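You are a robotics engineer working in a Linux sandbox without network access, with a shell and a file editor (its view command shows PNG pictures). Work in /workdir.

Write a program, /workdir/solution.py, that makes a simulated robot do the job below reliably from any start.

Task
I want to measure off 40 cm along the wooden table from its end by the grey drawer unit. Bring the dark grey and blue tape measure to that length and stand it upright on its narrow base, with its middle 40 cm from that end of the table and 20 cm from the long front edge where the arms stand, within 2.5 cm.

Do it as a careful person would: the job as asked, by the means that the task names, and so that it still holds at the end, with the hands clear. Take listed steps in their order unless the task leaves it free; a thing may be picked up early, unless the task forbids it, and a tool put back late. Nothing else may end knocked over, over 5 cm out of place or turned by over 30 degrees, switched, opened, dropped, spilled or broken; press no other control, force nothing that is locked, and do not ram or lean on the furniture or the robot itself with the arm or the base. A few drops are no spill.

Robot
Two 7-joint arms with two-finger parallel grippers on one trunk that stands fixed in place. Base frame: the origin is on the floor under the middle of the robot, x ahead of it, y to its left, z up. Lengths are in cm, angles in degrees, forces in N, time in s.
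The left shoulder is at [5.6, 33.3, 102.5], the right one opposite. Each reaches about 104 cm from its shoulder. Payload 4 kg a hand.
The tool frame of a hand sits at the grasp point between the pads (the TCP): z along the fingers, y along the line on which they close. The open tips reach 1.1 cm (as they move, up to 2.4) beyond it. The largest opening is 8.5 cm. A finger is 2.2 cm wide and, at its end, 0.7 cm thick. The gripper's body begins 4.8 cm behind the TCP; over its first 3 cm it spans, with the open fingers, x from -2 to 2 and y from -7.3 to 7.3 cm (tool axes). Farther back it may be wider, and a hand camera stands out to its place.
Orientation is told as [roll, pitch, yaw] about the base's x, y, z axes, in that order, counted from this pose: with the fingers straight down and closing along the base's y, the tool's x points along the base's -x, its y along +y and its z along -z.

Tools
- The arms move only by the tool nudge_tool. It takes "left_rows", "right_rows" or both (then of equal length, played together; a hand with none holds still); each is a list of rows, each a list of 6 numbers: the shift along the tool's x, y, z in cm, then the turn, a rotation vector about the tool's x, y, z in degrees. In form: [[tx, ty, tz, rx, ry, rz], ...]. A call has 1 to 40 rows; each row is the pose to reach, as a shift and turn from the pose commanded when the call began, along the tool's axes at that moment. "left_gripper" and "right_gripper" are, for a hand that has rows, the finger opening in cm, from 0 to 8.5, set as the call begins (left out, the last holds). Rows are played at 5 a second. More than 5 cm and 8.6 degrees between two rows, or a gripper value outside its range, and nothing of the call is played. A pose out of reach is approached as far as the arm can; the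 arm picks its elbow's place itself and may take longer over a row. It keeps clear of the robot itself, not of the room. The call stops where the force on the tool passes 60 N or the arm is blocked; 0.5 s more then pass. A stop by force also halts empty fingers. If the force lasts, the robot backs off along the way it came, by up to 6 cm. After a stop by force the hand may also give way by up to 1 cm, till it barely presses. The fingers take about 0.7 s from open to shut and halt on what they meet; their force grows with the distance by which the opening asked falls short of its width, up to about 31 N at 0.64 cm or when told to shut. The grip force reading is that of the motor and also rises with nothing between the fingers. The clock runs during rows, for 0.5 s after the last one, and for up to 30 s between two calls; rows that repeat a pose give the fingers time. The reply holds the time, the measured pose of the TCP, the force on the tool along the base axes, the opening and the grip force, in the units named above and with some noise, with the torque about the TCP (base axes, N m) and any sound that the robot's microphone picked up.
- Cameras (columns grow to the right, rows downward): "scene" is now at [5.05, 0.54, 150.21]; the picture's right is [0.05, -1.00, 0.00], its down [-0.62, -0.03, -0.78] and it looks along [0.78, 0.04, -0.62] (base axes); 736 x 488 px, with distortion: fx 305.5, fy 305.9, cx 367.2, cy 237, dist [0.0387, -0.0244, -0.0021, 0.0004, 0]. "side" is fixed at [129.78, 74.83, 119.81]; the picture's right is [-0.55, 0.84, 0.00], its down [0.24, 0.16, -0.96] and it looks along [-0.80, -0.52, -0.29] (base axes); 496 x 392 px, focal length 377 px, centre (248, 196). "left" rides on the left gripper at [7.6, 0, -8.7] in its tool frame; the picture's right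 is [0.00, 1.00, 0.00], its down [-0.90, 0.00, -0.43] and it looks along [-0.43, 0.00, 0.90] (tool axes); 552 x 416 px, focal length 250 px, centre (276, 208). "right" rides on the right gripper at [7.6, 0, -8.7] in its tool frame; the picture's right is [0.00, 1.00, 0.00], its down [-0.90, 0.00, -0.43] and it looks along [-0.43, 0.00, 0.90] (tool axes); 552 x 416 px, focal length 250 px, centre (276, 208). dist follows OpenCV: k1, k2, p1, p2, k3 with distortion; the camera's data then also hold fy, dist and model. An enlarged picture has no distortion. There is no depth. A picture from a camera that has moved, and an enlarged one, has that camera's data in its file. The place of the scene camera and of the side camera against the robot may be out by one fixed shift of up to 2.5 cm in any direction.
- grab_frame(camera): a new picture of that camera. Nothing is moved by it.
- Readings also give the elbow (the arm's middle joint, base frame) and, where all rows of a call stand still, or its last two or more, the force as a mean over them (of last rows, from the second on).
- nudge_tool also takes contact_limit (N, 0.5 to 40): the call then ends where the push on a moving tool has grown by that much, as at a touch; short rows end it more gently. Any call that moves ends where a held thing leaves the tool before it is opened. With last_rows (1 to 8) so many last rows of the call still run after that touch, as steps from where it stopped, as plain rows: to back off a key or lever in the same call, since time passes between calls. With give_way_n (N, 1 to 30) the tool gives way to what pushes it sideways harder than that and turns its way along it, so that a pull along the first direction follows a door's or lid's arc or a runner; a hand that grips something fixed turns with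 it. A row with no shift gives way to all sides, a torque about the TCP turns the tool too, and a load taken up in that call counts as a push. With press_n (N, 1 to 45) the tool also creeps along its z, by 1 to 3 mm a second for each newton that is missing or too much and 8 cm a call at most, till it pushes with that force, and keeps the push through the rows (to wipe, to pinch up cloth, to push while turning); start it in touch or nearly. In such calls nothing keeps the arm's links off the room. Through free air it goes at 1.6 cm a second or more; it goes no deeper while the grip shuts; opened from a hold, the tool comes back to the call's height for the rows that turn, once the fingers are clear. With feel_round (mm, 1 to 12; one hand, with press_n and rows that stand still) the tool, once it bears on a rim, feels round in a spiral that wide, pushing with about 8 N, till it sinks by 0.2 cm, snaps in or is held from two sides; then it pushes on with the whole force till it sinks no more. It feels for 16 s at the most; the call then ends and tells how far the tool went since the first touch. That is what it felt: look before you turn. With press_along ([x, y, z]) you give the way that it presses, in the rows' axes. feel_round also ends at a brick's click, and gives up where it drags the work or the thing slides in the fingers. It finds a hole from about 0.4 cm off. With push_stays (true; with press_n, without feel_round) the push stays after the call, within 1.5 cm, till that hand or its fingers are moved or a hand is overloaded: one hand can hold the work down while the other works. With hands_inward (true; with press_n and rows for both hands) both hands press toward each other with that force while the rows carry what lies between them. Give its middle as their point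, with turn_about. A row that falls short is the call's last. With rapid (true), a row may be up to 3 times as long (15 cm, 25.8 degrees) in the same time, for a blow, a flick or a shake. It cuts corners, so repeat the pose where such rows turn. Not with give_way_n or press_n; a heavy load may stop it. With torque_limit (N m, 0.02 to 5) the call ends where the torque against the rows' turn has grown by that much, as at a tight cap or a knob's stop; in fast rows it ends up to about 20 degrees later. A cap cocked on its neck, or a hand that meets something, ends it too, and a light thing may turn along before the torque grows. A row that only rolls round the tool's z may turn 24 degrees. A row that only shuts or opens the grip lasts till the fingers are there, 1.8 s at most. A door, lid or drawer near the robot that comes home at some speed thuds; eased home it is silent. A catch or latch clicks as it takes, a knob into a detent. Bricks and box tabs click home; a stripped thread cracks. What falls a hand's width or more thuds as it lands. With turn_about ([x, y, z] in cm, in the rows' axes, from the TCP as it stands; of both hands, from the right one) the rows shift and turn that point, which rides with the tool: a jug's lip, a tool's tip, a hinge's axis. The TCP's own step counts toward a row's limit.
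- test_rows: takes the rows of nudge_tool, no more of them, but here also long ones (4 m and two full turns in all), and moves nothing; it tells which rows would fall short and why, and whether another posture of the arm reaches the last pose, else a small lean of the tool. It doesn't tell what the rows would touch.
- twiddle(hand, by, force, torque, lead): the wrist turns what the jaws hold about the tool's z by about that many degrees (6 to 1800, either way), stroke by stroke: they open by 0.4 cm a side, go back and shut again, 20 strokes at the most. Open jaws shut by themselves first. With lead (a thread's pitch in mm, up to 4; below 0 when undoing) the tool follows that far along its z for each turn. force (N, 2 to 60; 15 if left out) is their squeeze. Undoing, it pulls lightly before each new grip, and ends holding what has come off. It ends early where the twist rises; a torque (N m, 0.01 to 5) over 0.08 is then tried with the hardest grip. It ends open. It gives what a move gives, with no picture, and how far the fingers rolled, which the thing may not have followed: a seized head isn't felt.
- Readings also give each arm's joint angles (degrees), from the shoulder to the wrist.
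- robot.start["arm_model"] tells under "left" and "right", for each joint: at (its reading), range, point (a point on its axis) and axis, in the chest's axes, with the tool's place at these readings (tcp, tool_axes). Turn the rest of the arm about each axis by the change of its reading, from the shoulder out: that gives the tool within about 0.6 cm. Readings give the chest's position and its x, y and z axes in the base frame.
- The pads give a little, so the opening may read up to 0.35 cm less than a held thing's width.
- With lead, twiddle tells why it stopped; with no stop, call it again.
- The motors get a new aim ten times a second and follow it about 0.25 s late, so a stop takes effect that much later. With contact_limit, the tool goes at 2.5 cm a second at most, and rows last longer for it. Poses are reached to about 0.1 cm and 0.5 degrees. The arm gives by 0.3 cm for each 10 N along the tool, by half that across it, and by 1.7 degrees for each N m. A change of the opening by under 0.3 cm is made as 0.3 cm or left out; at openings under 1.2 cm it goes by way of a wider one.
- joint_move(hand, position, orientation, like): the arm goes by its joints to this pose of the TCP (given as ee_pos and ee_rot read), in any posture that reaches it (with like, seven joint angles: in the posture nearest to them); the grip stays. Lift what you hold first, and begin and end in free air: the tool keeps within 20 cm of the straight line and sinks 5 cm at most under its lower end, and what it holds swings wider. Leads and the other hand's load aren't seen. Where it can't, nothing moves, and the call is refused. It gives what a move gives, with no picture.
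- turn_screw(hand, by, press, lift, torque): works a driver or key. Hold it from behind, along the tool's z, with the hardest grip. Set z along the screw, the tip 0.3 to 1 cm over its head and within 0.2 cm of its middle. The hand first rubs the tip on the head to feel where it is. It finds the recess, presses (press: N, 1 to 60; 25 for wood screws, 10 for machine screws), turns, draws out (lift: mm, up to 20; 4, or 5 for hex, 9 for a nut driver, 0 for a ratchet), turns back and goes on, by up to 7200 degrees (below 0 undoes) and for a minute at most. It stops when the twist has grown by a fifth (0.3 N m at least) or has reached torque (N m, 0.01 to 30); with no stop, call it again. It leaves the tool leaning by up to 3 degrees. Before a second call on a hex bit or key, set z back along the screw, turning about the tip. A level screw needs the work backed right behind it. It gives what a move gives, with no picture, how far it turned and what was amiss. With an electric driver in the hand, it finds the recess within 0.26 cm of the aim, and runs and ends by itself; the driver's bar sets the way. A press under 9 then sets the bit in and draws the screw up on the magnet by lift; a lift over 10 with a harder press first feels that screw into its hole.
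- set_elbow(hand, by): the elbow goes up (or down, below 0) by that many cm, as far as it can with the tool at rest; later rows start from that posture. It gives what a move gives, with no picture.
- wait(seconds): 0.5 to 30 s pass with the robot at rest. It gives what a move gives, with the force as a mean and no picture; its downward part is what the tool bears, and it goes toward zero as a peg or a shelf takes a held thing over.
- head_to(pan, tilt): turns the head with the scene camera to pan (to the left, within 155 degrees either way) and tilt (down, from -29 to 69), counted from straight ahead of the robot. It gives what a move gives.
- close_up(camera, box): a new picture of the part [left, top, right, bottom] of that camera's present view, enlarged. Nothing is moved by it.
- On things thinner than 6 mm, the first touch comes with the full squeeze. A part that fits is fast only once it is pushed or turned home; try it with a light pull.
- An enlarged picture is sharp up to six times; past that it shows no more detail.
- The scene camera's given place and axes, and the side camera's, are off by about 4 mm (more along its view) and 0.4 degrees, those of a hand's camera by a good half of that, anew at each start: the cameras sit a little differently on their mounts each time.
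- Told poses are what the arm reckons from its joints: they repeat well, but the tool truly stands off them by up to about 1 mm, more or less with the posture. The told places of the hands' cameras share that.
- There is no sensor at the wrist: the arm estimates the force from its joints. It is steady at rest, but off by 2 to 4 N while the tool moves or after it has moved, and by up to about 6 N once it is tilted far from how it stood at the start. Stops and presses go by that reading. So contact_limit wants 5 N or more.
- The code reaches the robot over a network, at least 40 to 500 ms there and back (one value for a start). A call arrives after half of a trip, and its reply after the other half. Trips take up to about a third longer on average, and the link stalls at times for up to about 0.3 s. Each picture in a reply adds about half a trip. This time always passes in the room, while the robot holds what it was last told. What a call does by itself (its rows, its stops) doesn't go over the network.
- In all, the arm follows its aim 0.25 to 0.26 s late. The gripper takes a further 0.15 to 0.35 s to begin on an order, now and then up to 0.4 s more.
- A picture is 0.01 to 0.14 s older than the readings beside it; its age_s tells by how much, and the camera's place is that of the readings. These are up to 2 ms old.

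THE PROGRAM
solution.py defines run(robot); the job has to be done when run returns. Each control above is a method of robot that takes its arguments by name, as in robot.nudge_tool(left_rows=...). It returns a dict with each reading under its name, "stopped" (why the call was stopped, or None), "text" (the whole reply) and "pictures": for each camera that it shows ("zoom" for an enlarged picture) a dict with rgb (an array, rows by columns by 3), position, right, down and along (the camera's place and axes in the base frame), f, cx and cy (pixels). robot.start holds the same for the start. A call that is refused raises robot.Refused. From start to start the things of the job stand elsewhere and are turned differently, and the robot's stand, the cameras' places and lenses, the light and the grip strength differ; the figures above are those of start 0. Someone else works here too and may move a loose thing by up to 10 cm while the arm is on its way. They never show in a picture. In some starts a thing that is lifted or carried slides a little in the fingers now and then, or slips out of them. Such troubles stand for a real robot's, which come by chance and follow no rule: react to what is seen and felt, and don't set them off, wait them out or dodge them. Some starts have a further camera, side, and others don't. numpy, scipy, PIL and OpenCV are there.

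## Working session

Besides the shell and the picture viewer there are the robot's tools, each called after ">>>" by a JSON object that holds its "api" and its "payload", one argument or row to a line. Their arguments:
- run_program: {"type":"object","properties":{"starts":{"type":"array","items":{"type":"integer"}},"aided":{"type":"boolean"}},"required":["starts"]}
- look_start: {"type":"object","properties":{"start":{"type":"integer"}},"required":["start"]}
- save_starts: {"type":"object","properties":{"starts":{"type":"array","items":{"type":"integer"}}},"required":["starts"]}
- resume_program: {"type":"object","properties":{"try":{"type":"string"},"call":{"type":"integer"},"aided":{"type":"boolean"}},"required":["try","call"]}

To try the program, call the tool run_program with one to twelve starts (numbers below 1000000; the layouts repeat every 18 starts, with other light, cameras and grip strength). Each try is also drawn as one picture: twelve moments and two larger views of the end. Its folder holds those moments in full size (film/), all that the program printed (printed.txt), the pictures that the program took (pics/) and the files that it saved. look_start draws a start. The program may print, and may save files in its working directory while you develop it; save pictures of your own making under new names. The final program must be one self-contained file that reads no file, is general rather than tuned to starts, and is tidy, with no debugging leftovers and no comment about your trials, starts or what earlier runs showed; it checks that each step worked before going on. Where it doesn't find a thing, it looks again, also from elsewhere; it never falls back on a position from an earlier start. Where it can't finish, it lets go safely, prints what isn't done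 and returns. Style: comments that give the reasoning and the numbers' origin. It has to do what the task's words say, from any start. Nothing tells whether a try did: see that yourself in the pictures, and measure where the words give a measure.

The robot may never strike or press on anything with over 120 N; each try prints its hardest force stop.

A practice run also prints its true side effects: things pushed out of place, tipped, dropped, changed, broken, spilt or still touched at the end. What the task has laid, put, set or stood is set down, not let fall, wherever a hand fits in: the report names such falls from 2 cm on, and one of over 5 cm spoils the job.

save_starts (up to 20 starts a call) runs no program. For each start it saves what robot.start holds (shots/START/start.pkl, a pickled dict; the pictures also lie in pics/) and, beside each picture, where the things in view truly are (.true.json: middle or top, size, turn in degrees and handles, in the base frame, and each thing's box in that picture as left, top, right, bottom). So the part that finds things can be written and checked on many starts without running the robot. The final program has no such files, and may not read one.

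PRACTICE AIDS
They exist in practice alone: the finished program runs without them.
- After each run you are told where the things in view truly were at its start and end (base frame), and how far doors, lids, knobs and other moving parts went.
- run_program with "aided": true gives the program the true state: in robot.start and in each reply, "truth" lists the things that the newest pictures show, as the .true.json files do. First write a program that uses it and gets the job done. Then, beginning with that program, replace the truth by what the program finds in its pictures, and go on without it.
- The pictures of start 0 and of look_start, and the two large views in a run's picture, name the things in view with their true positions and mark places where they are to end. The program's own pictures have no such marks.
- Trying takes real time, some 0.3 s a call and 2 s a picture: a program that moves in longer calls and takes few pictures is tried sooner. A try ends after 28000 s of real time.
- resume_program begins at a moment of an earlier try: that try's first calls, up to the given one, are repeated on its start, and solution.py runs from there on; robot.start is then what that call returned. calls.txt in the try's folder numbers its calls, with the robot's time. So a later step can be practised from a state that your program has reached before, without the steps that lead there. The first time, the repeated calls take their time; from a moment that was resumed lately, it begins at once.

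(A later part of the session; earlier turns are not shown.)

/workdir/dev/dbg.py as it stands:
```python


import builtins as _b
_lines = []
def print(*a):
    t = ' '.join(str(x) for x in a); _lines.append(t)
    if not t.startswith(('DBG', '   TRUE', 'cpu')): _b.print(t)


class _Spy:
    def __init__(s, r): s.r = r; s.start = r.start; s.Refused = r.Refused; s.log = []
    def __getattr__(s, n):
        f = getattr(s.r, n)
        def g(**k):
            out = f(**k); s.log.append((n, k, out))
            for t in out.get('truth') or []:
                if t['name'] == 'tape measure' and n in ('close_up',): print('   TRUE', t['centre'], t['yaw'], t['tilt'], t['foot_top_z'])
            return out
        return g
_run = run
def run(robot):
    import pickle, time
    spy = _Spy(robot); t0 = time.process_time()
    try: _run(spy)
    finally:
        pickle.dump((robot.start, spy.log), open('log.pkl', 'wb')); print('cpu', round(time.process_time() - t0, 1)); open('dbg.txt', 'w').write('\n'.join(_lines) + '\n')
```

```bash
cd /workdir && cat dev/build.sh && wc -l dev/p1.py dev/p2.py dev/p3.py && cat dev/p1.py
```

```text
cd /workdir; cat dev/p1.py dev/p2.py dev/p3.py > dev/sol.py; cat dev/sol.py dev/dbg.py $1 > solution.py
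  354 dev/p1.py
  335 dev/p2.py
  533 dev/p3.py
 1222 total
"""Stand the tape measure 40 cm from the table's drawer end, 20 cm from its front edge.

The head camera finds the table and the tape measure roughly. A hand camera then
measures the table's corner, from which the mark is laid off. The tape measure is
found by laying a drawing of it over enlarged pictures, and is carried low over the
table: in one go where one arm reaches both places, else by way of a spot that both
arms reach. After every move it is looked at again, and whatever is still amiss (it
was moved, it slipped, it fell over) is planned for anew.

Lengths are in cm and angles in degrees, in the robot's base frame unless noted.
"""
from collections import namedtuple
from contextlib import suppress
from itertools import product

import cv2
import numpy as np
from scipy.optimize import least_squares, minimize
from scipy.spatial.transform import Rotation
from scipy.stats import theilslopes

FROM_END, FROM_FRONT, TOLERANCE = 40.0, 20.0, 2.5  # as the task gives them
GOOD_ENOUGH = 1.2  # leaves half the tolerance for the error of measuring
DESK_HEIGHT = 75.0  # a usual desk; only aims the cameras until the top is measured
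OPEN = 8.5  # the jaws' largest opening
CAMERA = np.array([7.6, 0.0, -8.7])  # a hand camera's place in its tool frame
UP = np.array([0.0, 0.0, 1.0])
LEVEL = np.eye(3)[:2]  # the two directions in which things slide on a table

Pose = namedtuple("Pose", "at axes")  # a place, and a frame's x, y, z axes as columns


class Setback(Exception):
    """A step did not work out; the job goes on from a fresh look."""


class GiveUp(Exception):
    """The job cannot be finished."""


# ---------------------------------------------------------------- geometry

def turn(axis, angle):
    return Rotation.from_rotvec(np.multiply(axis, angle), degrees=True).as_matrix()


def turn_between(a, b):
    """Rotation vector, in the frame a, that leads from the axes a to the axes b."""
    return Rotation.from_matrix(a.T @ b).as_rotvec(degrees=True)


def angle_between(a, b):
    return np.linalg.norm(turn_between(a, b))


def alike(a, b, distance, angle):
    return np.linalg.norm(a.at - b.at) < distance and angle_between(a.axes, b.axes) < angle


def bearing(vector):
    return np.degrees(np.arctan2(vector[1], vector[0]))


def unit(vectors):
    return vectors / np.maximum(np.linalg.norm(vectors, axis=-1, keepdims=True), 1e-9)


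def box(xs, ys, zs):
    return np.array(list(product(xs, ys, zs)), float)


def placed(points, pose):
    return points @ pose.axes.T + pose.at


def hand_axes(heading, tilt):
    """Tool axes with level jaws and the fingers tilted from plumb toward a heading.

    The camera sits on the heading's side, so a positive tilt keeps it on top,
    away from the table.
    """
    heading, tilt = np.broadcast_arrays(np.radians(heading), np.radians(tilt))
    ahead = np.stack([np.cos(heading), np.sin(heading), 0 * heading], -1)
    cos, sin = np.cos(tilt)[..., None], np.sin(tilt)[..., None]
    x, z = ahead * cos + UP * sin, ahead * sin - UP * cos
    return np.stack([x, np.cross(z, x), z], -1)


# ---------------------------------------------------------------- pictures

# Enlarged pictures are shrunk again, which lessens the grain and quickens the fit.
HAND_SCALE, HEAD_SCALE = 0.35, 0.28


class View:
    """A picture with its camera; `hand` holds solids that hide part of it."""

    def __init__(self, picture, shift=0.0, hand=(), scale=1.0):
        self.rgb = cv2.resize(np.asarray(picture["rgb"], np.float32), None, fx=scale,
                              fy=scale, interpolation=cv2.INTER_AREA)
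        self.eye = np.asarray(picture["position"], float) + shift
        self.axes = np.array([picture[k] for k in ("right", "down", "along")], float)
        self.focal = scale * np.array([picture["f"], picture.get("fy", picture["f"])])
        self.centre = scale * np.array([picture["cx"], picture["cy"]]) - 0.5
        self.dist = picture.get("dist")
        self.seen = self.draw([(solid, 1) for solid in hand]) == 0

    def project(self, points):
        local = (points - self.eye) @ self.axes.T
        flat = local[..., :2] / np.maximum(local[..., 2:], 0.5)
        if self.dist is not None:
            k1, k2, p1, p2, k3 = self.dist
            x, y = flat[..., 0], flat[..., 1]
            # The lens formula folds back far outside the picture, so it is capped there.
            r2 = np.minimum(x * x + y * y, 2.5)
            gain = 1 + r2 * (k1 + r2 * (k2 + r2 * k3))
            flat = np.stack([x * gain + 2 * p1 * x * y + p2 * (r2 + 2 * x * x),
                             y * gain + 2 * p2 * x * y + p1 * (r2 + 2 * y * y)], -1)
        return flat * self.focal + self.centre

    def on_level(self, pixels, height):
        """Where pixels of a picture without distortion meet a level plane."""
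        rays = (pixels - self.centre) / self.focal @ self.axes[:2] + self.axes[2]
        return self.eye + rays * (height - self.eye[2]) / np.minimum(rays[..., 2:], -0.01)

    def draw(self, solids):
        """Paint convex solids, given as (points, label), one over the other."""
        labels = np.zeros(self.rgb.shape[:2], np.uint8)
        for points, label in solids:
            outline = cv2.convexHull(np.round(self.project(points) * 16).astype(np.int32))
            cv2.fillConvexPoly(labels, outline, label, cv2.LINE_8, 4)
        return labels

    def sample(self, points):
        """The colours at a grid of points in the room, and which of them are in sight."""
        pixels = np.clip(self.project(points), -9, 9999).astype(np.float32)
        seen = cv2.remap(self.seen.astype(np.uint8), pixels, None, cv2.INTER_NEAREST)
        rgb = cv2.remap(self.rgb, pixels, None, cv2.INTER_LINEAR, borderMode=cv2.BORDER_REPLICATE)
        return rgb, seen > 0


def close_up(robot, camera, view, spot, radius):
    """An enlarged picture round a spot, given the camera's present plain view."""
    size = np.array(view.rgb.shape[1::-1])
    half = radius * view.focal[0] / np.linalg.norm(spot - view.eye) * size / size[1]
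    half = np.minimum(half, size / 2)
    middle = np.clip(view.project(spot), half, size - half)
    frame = np.round(np.append(middle - half, middle + half)).astype(int).tolist()
    return robot.close_up(camera=camera, box=frame)["pictures"]["zoom"]


def ramp(values, low, high):
    return np.clip((values - low) / (high - low), 0, 1)


def warmth(rgb):
    """Red against blue: about 0.9 on the table, 0.35 on the floor, 0.1 on grey things."""
    return (rgb[..., 0] - rgb[..., 2]) / (rgb[..., 0] + rgb[..., 2] + 4)


def woodness(rgb):
    """0 to 1. A lamp's sheen pales the wood, but leaves it far more red than blue."""
    return np.maximum(ramp(warmth(rgb), 0.42, 0.68), ramp(rgb[..., 0] - rgb[..., 2], 85, 115))


def tape_colours(rgb):
    """How far each pixel is the case's dark grey, and how far its blue (0 to 1)."""
    rgb = cv2.GaussianBlur(rgb, (0, 0), 0.6)
    green, blue = rgb[..., 1], rgb[..., 2]
    not_wood = 1 - woodness(rgb)
    dim = not_wood * (1 - ramp(green, 110, 160))
    # Blue against green reads about 0.22 on the discs and -0.03 on the grey.
    bluish = ramp((blue - green) / (blue + green + 10), 0.04, 0.14)
    return dim * (1 - bluish), not_wood * bluish


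def best_near(cost, steps, precision=0.1):
    """Offsets that lower a cost most, sought in the given steps; also that cost."""
    count = len(steps)
    simplex = np.vstack([np.zeros(count), np.eye(count)])
    found = minimize(lambda v: cost(v * steps), np.zeros(count), method="Nelder-Mead",
                     options={"initial_simplex": simplex, "xatol": precision,
                              "fatol": np.inf, "maxfev": 300})
    return found.x * steps, found.fun


# ---------------------------------------------------------------- the gripper in its own camera

def hand_solids(tool, gap):
    """Generous solids round fingers and palm: the part of a picture to leave out."""
    half = gap / 2
    tip = 1.1 + 1.3 * np.sqrt(max(0.0, 1 - gap / OPEN))  # the tips advance as they shut
    solids = [box((-1.8, 1.8), (-4.5, 4.5), (-7.0, -5.0))]
    for side in (-1, 1):
        solids.append(box((-1.35, 1.35), side * (half + np.array([-0.2, 1.5])), (-3.0, tip + 0.3)))
        solids.append(np.vstack([box((-2.2, 2.2), side * (half + np.array([0.2, 3.4])), [tip - 3.4]),
                                 box((-2.2, 2.2), (side * 0.5, side * 7.8), [-6.5])]))
    return [placed(solid, tool) for solid in solids]


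def camera_offset(picture, tool):
    """How far a hand camera sits off its told place (tool axes), or None.

    The mount is out by a few mm, about as much as the open jaws clear the case's
    length. The open fingertips, whose size the robot's data give, show it when they
    are seen against bare wood.
    """
    view = View(picture)
    fingers, tips = [], []
    for side in (-1, 1):
        fingers.append(box((-1.1, 1.1), (side * 4.28, side * 4.93), (-2.6, 1.05)))
        fingers.append(box((-0.7, 0.7), (side * 4.9, side * 5.5), (-2.6, 0.25)))  # the pad's backing
        tips.append(box((-1.6, 1.9), (side * 3.4, side * 5.6), (0.2, 2.2)))
    around = view.draw([(placed(tip, tool), 1) for tip in tips]) > 0
    # A stricter test than elsewhere, as the pads' faces mirror the wood, though dimly.
    rgb = view.rgb[around]
    redness = (rgb[:, 0] - rgb[:, 2]) / max(np.percentile(rgb[:, 0] - rgb[:, 2], 80), 1.0)
    finger = 1 - np.minimum(ramp(warmth(rgb), 0.55, 0.8), ramp(redness, 0.25, 0.45))

    def mismatch(offset):
        moved = Pose(tool.at - tool.axes @ offset, tool.axes)
        drawn = view.draw([(placed(solid, moved), 1) for solid in fingers])
        return np.abs(drawn[around] - finger).mean()

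    first, _ = best_near(mismatch, np.full(3, 0.3))
    more, rest = best_near(lambda step: mismatch(first + step), np.full(3, 0.1))
    print('DBG offset', (first + more).round(2), round(rest, 3))
    return first + more if rest < 0.08 else None


# ---------------------------------------------------------------- the tape measure

# Its own frame: x along the base toward the hook, y along the reel's axle, z up, from
# the middle of the case. All sizes are read off enlarged pictures of it.
TAPE_SIZE = np.array([7.2, 3.2, 6.7])
SURROUND, GREY, BLUE, PLATE = 1, 2, 3, 4
# The ways in which it can rest: upright, on either face, on either end.
RESTS = [np.eye(3)] + [turn(axis, angle) for axis in LEVEL for angle in (90, -90)]
# Shares of a drawing's full score. The case itself earns about 0.8 (sheen and the print
# cost the rest), and a thing that is only dark or only blue a third at the most.
SURE, LIKELY = 0.54, 0.42  # enough for a find; enough where it is expected anyway


def slab(outline, ys):
    return np.array([(x, y, z) for y in ys for x, z in outline])


def oval(rx, rz, count):
    angles = np.linspace(0, 2 * np.pi, count, endpoint=False)
    return np.column_stack([rx * np.cos(angles), rz * np.sin(angles)])


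CASE = slab([(3.25, -3.35), (3.55, -3.0), (3.6, -1.0), (3.45, 0.7), (3.0, 1.95), (2.2, 2.75),
             (1.1, 3.25), (0.0, 3.35), (-1.1, 3.15), (-2.2, 2.5), (-2.95, 1.55), (-3.35, 0.4),
             (-3.45, -1.0), (-3.4, -3.0), (-3.1, -3.35)], (-1.55, 1.55))
HALO = CASE * (1.25, 1.75, 1.25)  # about 0.8 cm wider all round
DISCS = [slab(oval(2.65, 2.65, 18), (side * 1.6, side * 1.95)) for side in (-1, 1)]
# The label on one disc and the mirror-like belt clip on the other have no telling colour.
PLATES = [box((-2.0, 2.0), [-2.0], (-1.1, 1.3)), box((-1.1, 1.1), [2.1], (-2.1, 2.4))]
BUTTON_WAY = unit(np.array([0.65, 0.0, 0.76]))
BUTTON = np.array([BUTTON_WAY * out + np.cross(BUTTON_WAY, (0, 1, 0)) * a * size + (0, b * size, 0)
                   for out, size in ((3.5, 1.0), (3.95, 0.7)) for a, b in oval(1.1, 0.9, 8)])


def is_upright(tape):
    return tape.axes[2, 2] > 0.9


def rest_height(axes):
    """Height of the case's middle over the table when it rests with these axes."""
    return np.abs(axes[2]) @ TAPE_SIZE / 2


class TapeFit:
    """Scores drawings of the tape measure against one enlarged picture."""

    def __init__(self, view, table):
        self.view, self.table = view, table
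        grey, self.blue = tape_colours(view.rgb)
        other = 1 - grey - self.blue
        # The floor is as dull as the case, so past the table's edges grey proves nothing.
        pixels = np.dstack(np.indices(grey.shape)[::-1])
        telling = np.minimum(*table.measure(view.on_level(pixels, table.height))) > 0.3
        # What a pixel earns under each label, and what it could earn at best. Blue counts
        # double, as it tells the case from other dark things and shows how it is turned.
        # Dark surroundings count against a drawing: it then lies on something bigger.
        gains = {SURROUND: -grey * telling - self.blue,
                 GREY: grey * telling - other - 0.5 * self.blue,
                 BLUE: 2 * self.blue - other - 0.5 * grey,
                 PLATE: 0.5 * telling - 1.5 * self.blue}
        full = {GREY: 1.0 * telling, BLUE: 2.0, PLATE: 0.5 * telling}
        self.gains, self.full = ({label: (value * view.seen).astype(np.float32)
                                  for label, value in values.items()} for values in (gains, full))

    def draw(self, tape):
        eye = (self.view.eye - tape.at) @ tape.axes
        solids = [(HALO, SURROUND), (DISCS[0], BLUE), (DISCS[1], BLUE), (BUTTON, BLUE), (CASE, GREY)]
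        if abs(eye[1]) > 2.1:
            near = int(eye[1] > 0)
            solids += [(DISCS[near], BLUE), (PLATES[near], PLATE)]
        if eye @ BUTTON_WAY > 3.5:
            solids.append((BUTTON, BLUE))
        return self.view.draw([(placed(points, tape), label) for points, label in solids])

    def score(self, tape):
        labels = self.draw(tape)
        return sum(gain[labels == label].sum() for label, gain in self.gains.items())

    def quality(self, tape):
        """The score as a share of a perfect match's; 0 if it is hidden or shows no blue."""
        labels = self.draw(tape)
        area = max(np.count_nonzero(labels > SURROUND), 100)
        perfect = sum(full[labels == label].sum() for label, full in self.full.items())
        blue = self.blue[(labels > SURROUND) & self.view.seen].sum()
        self.note = (round(float(perfect / area), 2), round(float(blue / area), 3)) # DBG
        return self.score(tape) / perfect if perfect > 0.25 * area and blue > 0.02 * area else 0.0

    def slide(self, tape):
        """Slide a drawing over the whole picture: its best score and the pose there."""
        labels = self.draw(tape)
        left, top, width, height = cv2.boundingRect(labels)
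        if not width:
            return -np.inf, tape
        patch = labels[top:top + height, left:left + width]
        scores = sum(cv2.matchTemplate(gain, (patch == label).astype(np.float32), cv2.TM_CCORR)
                     for label, gain in self.gains.items())
        _, best, _, corner = cv2.minMaxLoc(scores)
        pixel = self.view.project(tape.at) + corner - (left, top)
        return best, Pose(self.view.on_level(pixel, tape.at[2]), tape.axes)

    def settle(self, tape, shifts, axis=None):
        """The best pose nearby, shifting along two directions and turning about an axis."""
        def moved(v):
            axes = tape.axes if axis is None else turn(axis, v[2]) @ tape.axes
            return Pose(tape.at + v[:2] @ shifts, axes)

        for steps in np.array([(0.5, 0.5, 8.0), (0.2, 0.2, 3.0)])[:, :2 if axis is None else 3]:
            tape = moved(best_near(lambda v: -self.score(moved(v)), steps)[0])
        return tape

    def at_rest(self, near):
        """The pose at rest on the table that fits best, or None if none fits well."""
        def candidates(spot, step):
            turned = [turn(UP, yaw) @ rest for rest in RESTS for yaw in range(0, 360, step)]
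            found = [self.slide(Pose(np.append(spot[:2], self.table.height + rest_height(axes)), axes))
                     for axes in turned]
            return [tape for _, tape in sorted(found, key=lambda pair: -pair[0])]

        # The first round finds the place, so that the second draws in true perspective.
        shortlist = candidates(candidates(near, 30)[0].at, 15)[:8]
        tape = max((self.settle(tape, LEVEL, UP) for tape in shortlist), key=self.score)
        print('DBG fit', tape.at.round(2), 'up', tape.axes[2].round(1), 'yaw', round(bearing(tape.axes[:, 0]), 1), 'q', round(self.quality(tape), 2), self.note)
        on_table = min(self.table.measure(tape.at)) > -1.0
        return tape if on_table and self.quality(tape) > SURE else None
```

```bash
cd /workdir && cat dev/p2.py
```

```text
# ---------------------------------------------------------------- the table

ROUNDING = 0.25  # the top's rim is rounded off, so its outline lies this far under the top


class Table:
    """The top's frame: from the front corner at the drawer end, along and inward."""

    def __init__(self, corner, yaw, sense):
        self.corner = np.asarray(corner, float)
        self.height = self.corner[2]
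        self.yaw = yaw  # bearing of the inward direction
        self.sense = sense  # 1 where `along` runs to the robot's left, else -1
        self.inward, leftward, _ = turn(UP, yaw).T
        self.along = sense * leftward

    def point(self, along, depth, above=0.0):
        return (self.corner + np.multiply.outer(along, self.along)
                + np.multiply.outer(depth, self.inward) + np.multiply.outer(above, UP))

    def measure(self, points):
        """Distances of points from the drawer end and from the front edge."""
        return (points - self.corner) @ self.along, (points - self.corner) @ self.inward


class Plan:
    """Pictures laid out on a level plane in front of the robot, as seen from above."""

    CELL = 0.5
    ORIGIN = np.array([20.0, -150.0])  # the grid covers all that the arms reach, and more

    def __init__(self, views, height):
        cells = np.stack(np.meshgrid(np.arange(280), np.arange(600), indexing="ij"), -1)
        self.points = np.dstack([self.ORIGIN + cells * self.CELL, np.full(cells.shape[:2], height)])
        self.rgb = np.zeros(self.points.shape, np.float32)
        self.seen = np.zeros(cells.shape[:2], bool)
        for view in views:
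            rgb, seen = view.sample(self.points)
            self.rgb[seen] = rgb[seen]
            self.seen |= seen
        self.wood = (woodness(self.rgb) > 0.5) & self.seen

    def window(self, size):
        return (int(size / self.CELL) | 1,) * 2

    def lookup(self, grid, points):
        cells = np.round((points[..., :2] - self.ORIGIN) / self.CELL).astype(int)
        cells = np.clip(cells, 0, np.array(grid.shape[:2]) - 1)
        return grid[cells[..., 0], cells[..., 1]]

    def rough_table(self):
        """The table to within a few cm, with its corner at the drawer end; or None."""
        wood = cv2.morphologyEx(self.wood.astype(np.uint8), cv2.MORPH_OPEN, np.ones(self.window(4)))
        count, labels, stats, _ = cv2.connectedComponentsWithStats(wood)
        if count < 2 or stats[1:, cv2.CC_STAT_AREA].max() * self.CELL ** 2 < 1500:
            return None
        top = labels == 1 + np.argmax(stats[1:, cv2.CC_STAT_AREA])
        columns = np.flatnonzero(top.any(0))
        front = self.points[top.argmax(0)[columns], columns]
        # Medians, because the legs stick out of the front edge in such a plan.
        slope, start = theilslopes(front[:, 0], front[:, 1], method="joint")[:2]
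        edge = Table((start, 0, front[0, 2]), -np.degrees(np.arctan(slope)), 1)
        along, depth = edge.measure(self.points[top])
        rows = [along[np.abs(depth - d) < 1] for d in range(6, 26, 2)]
        if not all(len(row) for row in rows):
            return None
        ends = {1: np.median([row.min() for row in rows]), -1: np.median([row.max() for row in rows])}
        tables = [Table(edge.point(end, 0), edge.yaw, sense) for sense, end in ends.items()]
        return min(tables, key=self.warmth_beyond)

    def warmth_beyond(self, table):
        """The colour just past a table end: the grey drawer unit reads lowest."""
        patch = table.point(*np.meshgrid(np.arange(-35.0, -10), np.arange(30.0, 70)))
        seen = self.lookup(self.seen, patch)
        print('DBG beyond', table.sense, seen.mean().round(2), np.median(warmth(self.lookup(self.rgb, patch))[seen]).round(2), table.corner.round(1), round(table.yaw, 1))
        return np.median(warmth(self.lookup(self.rgb, patch))[seen]) if seen.any() else np.inf

    def tape_like_spots(self, table, count):
        """Places on the table with something small, dark and partly blue, likeliest first."""
        grey, blue = (colour * self.seen for colour in tape_colours(self.rgb))
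        blue = blue * (self.rgb[..., 1] < 1.5 * self.rgb[..., 0] + 5)  # its blue is no teal
        thing = np.minimum(cv2.blur(grey + blue, self.window(5)), 0.7)
        crowd = cv2.blur((self.seen & ~self.wood).astype(np.float32), self.window(17))
        score = thing - crowd + np.minimum(3 * cv2.blur(blue, self.window(5)), 0.5)
        along, depth = table.measure(self.points)
        score[(along < 0) | (depth < 0) | (depth > 50) | (crowd > 0.7)] = 0
        spots = []
        while len(spots) < count and score.max() > 0.25:
            spots.append(self.points[np.unravel_index(score.argmax(), score.shape)])
            print('DBG spot', spots[-1], score.max().round(2))
            score[np.linalg.norm(self.points - spots[-1], axis=-1) < 8] = 0
        return spots

    def room(self, table, ignore):
        """Each cell's distance from the things on the table, but for one at `ignore`."""
        along, depth = table.measure(self.points)
        # The head camera may be out by 2.5 cm, so the top's border is left out. The
        # tape measure covers 5 cm round its middle and some more from a slanted view.
        things = (self.seen & ~self.wood & (along > 5) & (depth > 5)
                  & (np.linalg.norm(self.points[..., :2] - ignore[:2], axis=-1) > 9))
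        things = cv2.morphologyEx(things.astype(np.uint8), cv2.MORPH_OPEN, np.ones((2, 2)))
        return cv2.distanceTransform(1 - things, cv2.DIST_L2, 5) * self.CELL


def edge_points(view, table, front):
    """Points where the wood ends toward the front (or the drawer end), on the table's plane."""
    across = np.arange(-12.0, 12.0, 0.05)
    lengthwise = np.arange(6.0, 60.0 if front else 30.0, 0.5)
    a, b = np.meshgrid(across, lengthwise)
    grid = table.point(b, a) if front else table.point(a, b)
    rgb, seen = view.sample(grid)
    wood = woodness(rgb) * seen
    # A step is judged over 1 cm to either side, all of which must be in sight.
    side = 20
    step = cv2.filter2D(wood, -1, np.r_[-np.ones(side), 0, np.ones(side)][None] / side)
    step *= cv2.erode(seen.astype(np.uint8), np.ones((1, 2 * side + 1)))
    rows = np.flatnonzero(step.max(1) > 0.6)
    return grid[rows, step.argmax(1)[rows]]


def fit_corner(views, rough):
    """The table from views of both edges, or None.

    The views are taken from over the top, where an edge's outline is the top's own
    rim and not the board's lower side. Seen from several places, the outlines only
    agree at the rim's true height.
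    """
    sets = [(view.eye, front, edge_points(view, rough, front))
            for view in views for front in (True, False)]
    sets = [entry for entry in sets if len(entry[2]) >= 10]
    print('DBG sets', [(f, len(p)) for _, f, p in sets])
    fronts = sum(front for _, front, _ in sets)
    if min(fronts, len(sets) - fronts) < 2:
        return None

    def misses(v):
        table = Table(v[:3], v[3], rough.sense)
        return [table.measure(eye + (points - eye) * (v[2] - eye[2]) / (rough.height - eye[2]))[int(front)]
                for eye, front, points in sets]

    v = np.append(rough.corner, rough.yaw)
    for scale in (1.0, 0.15):
        v = least_squares(lambda v: np.concatenate(misses(v)), v, loss="cauchy", f_scale=scale).x
    print('DBG corner', v.round(2).tolist(), [float(np.median(np.abs(miss)).round(2)) for miss in misses(v)])
    if max(np.median(np.abs(miss)) for miss in misses(v)) > 0.4:
        return None
    return Table(v[:3] + ROUNDING * UP, v[3], rough.sense)


# ---------------------------------------------------------------- the arms

def zyz(frames):
    """Angles of the turns about z, y and z that give these frames (middle one positive)."""
    return np.degrees(np.stack([np.arctan2(frames[..., 1, 2], frames[..., 0, 2]),
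                                np.arccos(np.clip(frames[..., 2, 2], -1, 1)),
                                np.arctan2(frames[..., 2, 1], -frames[..., 2, 0])], -1))


def wrap(angles):
    return (angles + 180) % 360 - 180


class Kinematics:
    """An arm as ball, hinge and ball, to judge poses and choose a posture for them."""

    SWIVELS = np.array([0, -15, 15, -30, 30, -45, 45, -60, 60])  # the elbow, from straight up

    def __init__(self, model, chest):
        points = placed(np.array(model["point"]), chest)
        self.shoulder = points[1]
        self.upper = np.linalg.norm(points[3] - points[1])
        self.fore = np.linalg.norm(points[5] - points[3])
        self.hand = np.linalg.norm(placed(np.array(model["tcp"]), chest) - points[5])
        self.low, self.high = np.array(model["range"], float).T
        # With all joints at zero the arm points up and its joints turn about z and y
        # by turns. Following them out gives each one's sense and the tool's mounting.
        frame, self.senses = np.eye(3), np.zeros(7)
        for i, (axis, angle) in enumerate(zip(model["axis"], model["at"])):
            own = np.eye(3)[1 if i % 2 else 2]
            self.senses[i] = np.sign(np.dot(axis, frame @ own))
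            frame = frame @ turn(own, self.senses[i] * angle)
        self.mount = frame.T @ np.array(model["tool_axes"]).T

    def postures(self, pose):
        """Joint angles for poses, for each swivel and both wrist bends, and their strain."""
        span = (pose.at - self.hand * pose.axes[..., 2] - self.shoulder)[..., None, :]
        reach = np.linalg.norm(span, axis=-1, keepdims=True)
        line = span / reach
        level = unit(np.cross(UP, line))
        swivels = np.radians(self.SWIVELS)[:, None]
        outward = np.cos(swivels) * np.cross(line, level) + np.sin(swivels) * level
        cos = np.clip((self.upper ** 2 + reach ** 2 - self.fore ** 2) / (2 * self.upper * reach), -1, 0.9999)
        upper = cos * line + np.sqrt(1 - cos ** 2) * outward
        fore = unit(span - self.upper * upper)
        hinge = unit(np.cross(outward, line))
        upper_axes, fore_axes = (np.stack([np.cross(hinge, z), hinge, z], -1) for z in (upper, fore))
        elbow = np.degrees(np.arccos(np.clip((upper * fore).sum(-1, keepdims=True), -1, 1)))
        wrist = zyz(np.swapaxes(fore_axes, -1, -2) @ (pose.axes @ self.mount.T)[..., None, :, :])
        joints = np.concatenate([np.concatenate([zyz(upper_axes), elbow, bend], -1)
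                                 for bend in (wrist, wrap(wrist * (1, -1, 1) + (180, 0, 180)))], -2)
        joints = joints * self.senses
        spare = np.minimum(joints - self.low, self.high - joints)
        # Strain grows near a joint's end, with the arm nearly straight, with the elbow
        # swung out, and with a straight wrist, where small moves spin the forearm.
        slack = self.upper + self.fore - reach[..., 0]
        strain = ((1 - ramp(spare, 0, 35)) ** 2).sum(-1) * 3 + 3 * (1 - ramp(slack, 0, 6)) ** 2
        strain += (np.tile(self.SWIVELS, 2) / 60) ** 2 + (1 - ramp(np.abs(joints[..., 5]), 5, 25))
        strain += (joints[..., 4] / 180) ** 2
        return joints, np.where((spare.min(-1) > 8) & (slack > 1.5), strain, np.inf)

    def strain(self, pose):
        """About 0 for an easy pose, 3 for an awkward one, infinite out of reach."""
        return self.postures(pose)[1].min(-1)

    def posture(self, pose):
        joints, strain = self.postures(pose)
        return joints[strain.argmin()]


LEVEL_HAND = np.diag([-1.0, 1.0, -1.0])  # the tool's axes at roll, pitch and yaw zero


class Arm:
    """One arm with its gripper and camera."""

    def __init__(self, robot, name, readings):
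        self.robot, self.name, self.readings = robot, name, readings
        chest = Pose(np.array(readings["chest position"]), np.array(readings["chest axes"]).T)
        self.model = Kinematics(robot.start["arm_model"][name], chest)
        self.camera_offset = None
        self.start_pose = self.pose

    @property
    def pose(self):
        turned = Rotation.from_euler("xyz", self.readings[self.name + "_ee_rot"], degrees=True)
        return Pose(np.array(self.readings[self.name + "_ee_pos"]), turned.as_matrix() @ LEVEL_HAND)

    @property
    def gap(self):
        return self.readings[self.name + "_finger_gap"]

    def row(self, pose):
        now = self.pose
        return np.append((pose.at - now.at) @ now.axes, turn_between(now.axes, pose.axes))

    def can_follow(self, poses):
        """Whether straight moves through these poses stay in reach."""
        rows = [self.row(pose).tolist() for pose in poses]
        text = self.robot.test_rows(**{self.name + "_rows": rows})["text"]
        if "short" in text: print('DBG', text)
        return "short" not in text

    def play(self, rows, gap=None, **options):
        """Play rows; gives the reason if they were stopped."""
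        if gap is not None:
            options[self.name + "_gripper"] = float(gap)
        self.readings.update(self.robot.nudge_tool(**{self.name + "_rows": rows}, **options))
        print('DBG play', self.name, len(rows), self.pose.at.round(2), 'gap', self.gap, 'F', self.readings[self.name + '_force'], 'q', np.round(self.readings[self.name + '_joint angles']).astype(int), self.readings["stopped"] or '')
        return self.readings["stopped"]

    def glide(self, pose, step=3.0, **options):
        """Go straight to a pose, `step` cm a row; gives the reason if it was stopped."""
        row = self.row(pose)
        length, angle = np.linalg.norm(row[:3]), np.linalg.norm(row[3:])
        count = int(np.clip(np.ceil(max(length / step, angle / (2.5 * min(step, 3.0)))), 1, 40))
        return self.play(np.outer(np.arange(1, count + 1) / count, row).tolist(), **options)

    def reach(self, pose, step=3.0, **options):
        """Glide through free air, and make sure of having arrived."""
        stopped = self.glide(pose, step, **options)
        if stopped or not self.is_at(pose):
            raise Setback(f"the {self.name} hand did not get through ({stopped or 'out of reach'})")

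    def is_at(self, pose):
        return alike(self.pose, pose, 0.8, 3)  # allows for the arm's give under a load

    def rise(self, height):
        now = self.pose
        if now.at[2] < height - 0.5:
            self.glide(Pose(np.append(now.at[:2], height), now.axes))

    def travel(self, pose):
        """Go by the joints, which also brings the arm into a good posture."""
        angles = Rotation.from_matrix(pose.axes @ LEVEL_HAND).as_euler("xyz", degrees=True)
        try:
            self.readings.update(self.robot.joint_move(
                hand=self.name, position=pose.at.tolist(), orientation=angles.tolist(),
                like=self.model.posture(pose).tolist()))
            print('DBG travel', self.name, pose.at.round(1), self.model.posture(pose).round(), self.readings[self.name + '_joint angles'], self.readings["stopped"] or '', self.readings['time'])
        except self.robot.Refused as refusal:
            print('DBG refused', refusal)
            if not self.can_follow([pose]):
                raise Setback(f"the {self.name} hand finds no way ({refusal})")
        if not self.is_at(pose):
            self.reach(pose)

    def set_gap(self, gap):
        """Open or shut the jaws; the still rows give them the second they need."""
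        self.play([[0.0] * 6] * 5, gap)

    def open(self):
        """Open the jaws fully, unless they are, and make sure of it."""
        for _ in range(3):
            if self.gap < OPEN - 0.3:
                self.set_gap(OPEN)
        if self.gap < OPEN - 0.3:
            raise GiveUp(f"the {self.name} jaws do not open")

    def wait(self, seconds):
        self.readings.update(self.robot.wait(seconds=seconds))

    def park(self):
        """Out beside the shoulder: clear of the table, the other arm and the head's view."""
        side = np.sign(self.model.shoulder[1])
        pose = Pose(self.model.shoulder + (29, side * 27, 5), hand_axes(side * 30, 5))
        if not self.is_at(pose):
            self.travel(pose)

    def view(self, picture, scale=1.0):
        tool = self.pose
        shift = 0.0 if self.camera_offset is None else tool.axes @ self.camera_offset
        return View(picture, shift, hand_solids(tool, self.gap), scale)

    def picture(self):
        return self.robot.grab_frame(camera=self.name)["pictures"][self.name]

    def close_view(self, spot, radius):
        """An enlarged view of what lies within a radius of a spot."""
        lens = self.robot.start["pictures"][self.name]
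        then, now = self.start_pose, self.pose
        # The spot as it would have lain before the camera at the start.
        as_then = placed((spot - now.at) @ now.axes, then)
        return self.view(close_up(self.robot, self.name, View(lens), as_then, radius), HAND_SCALE)
```

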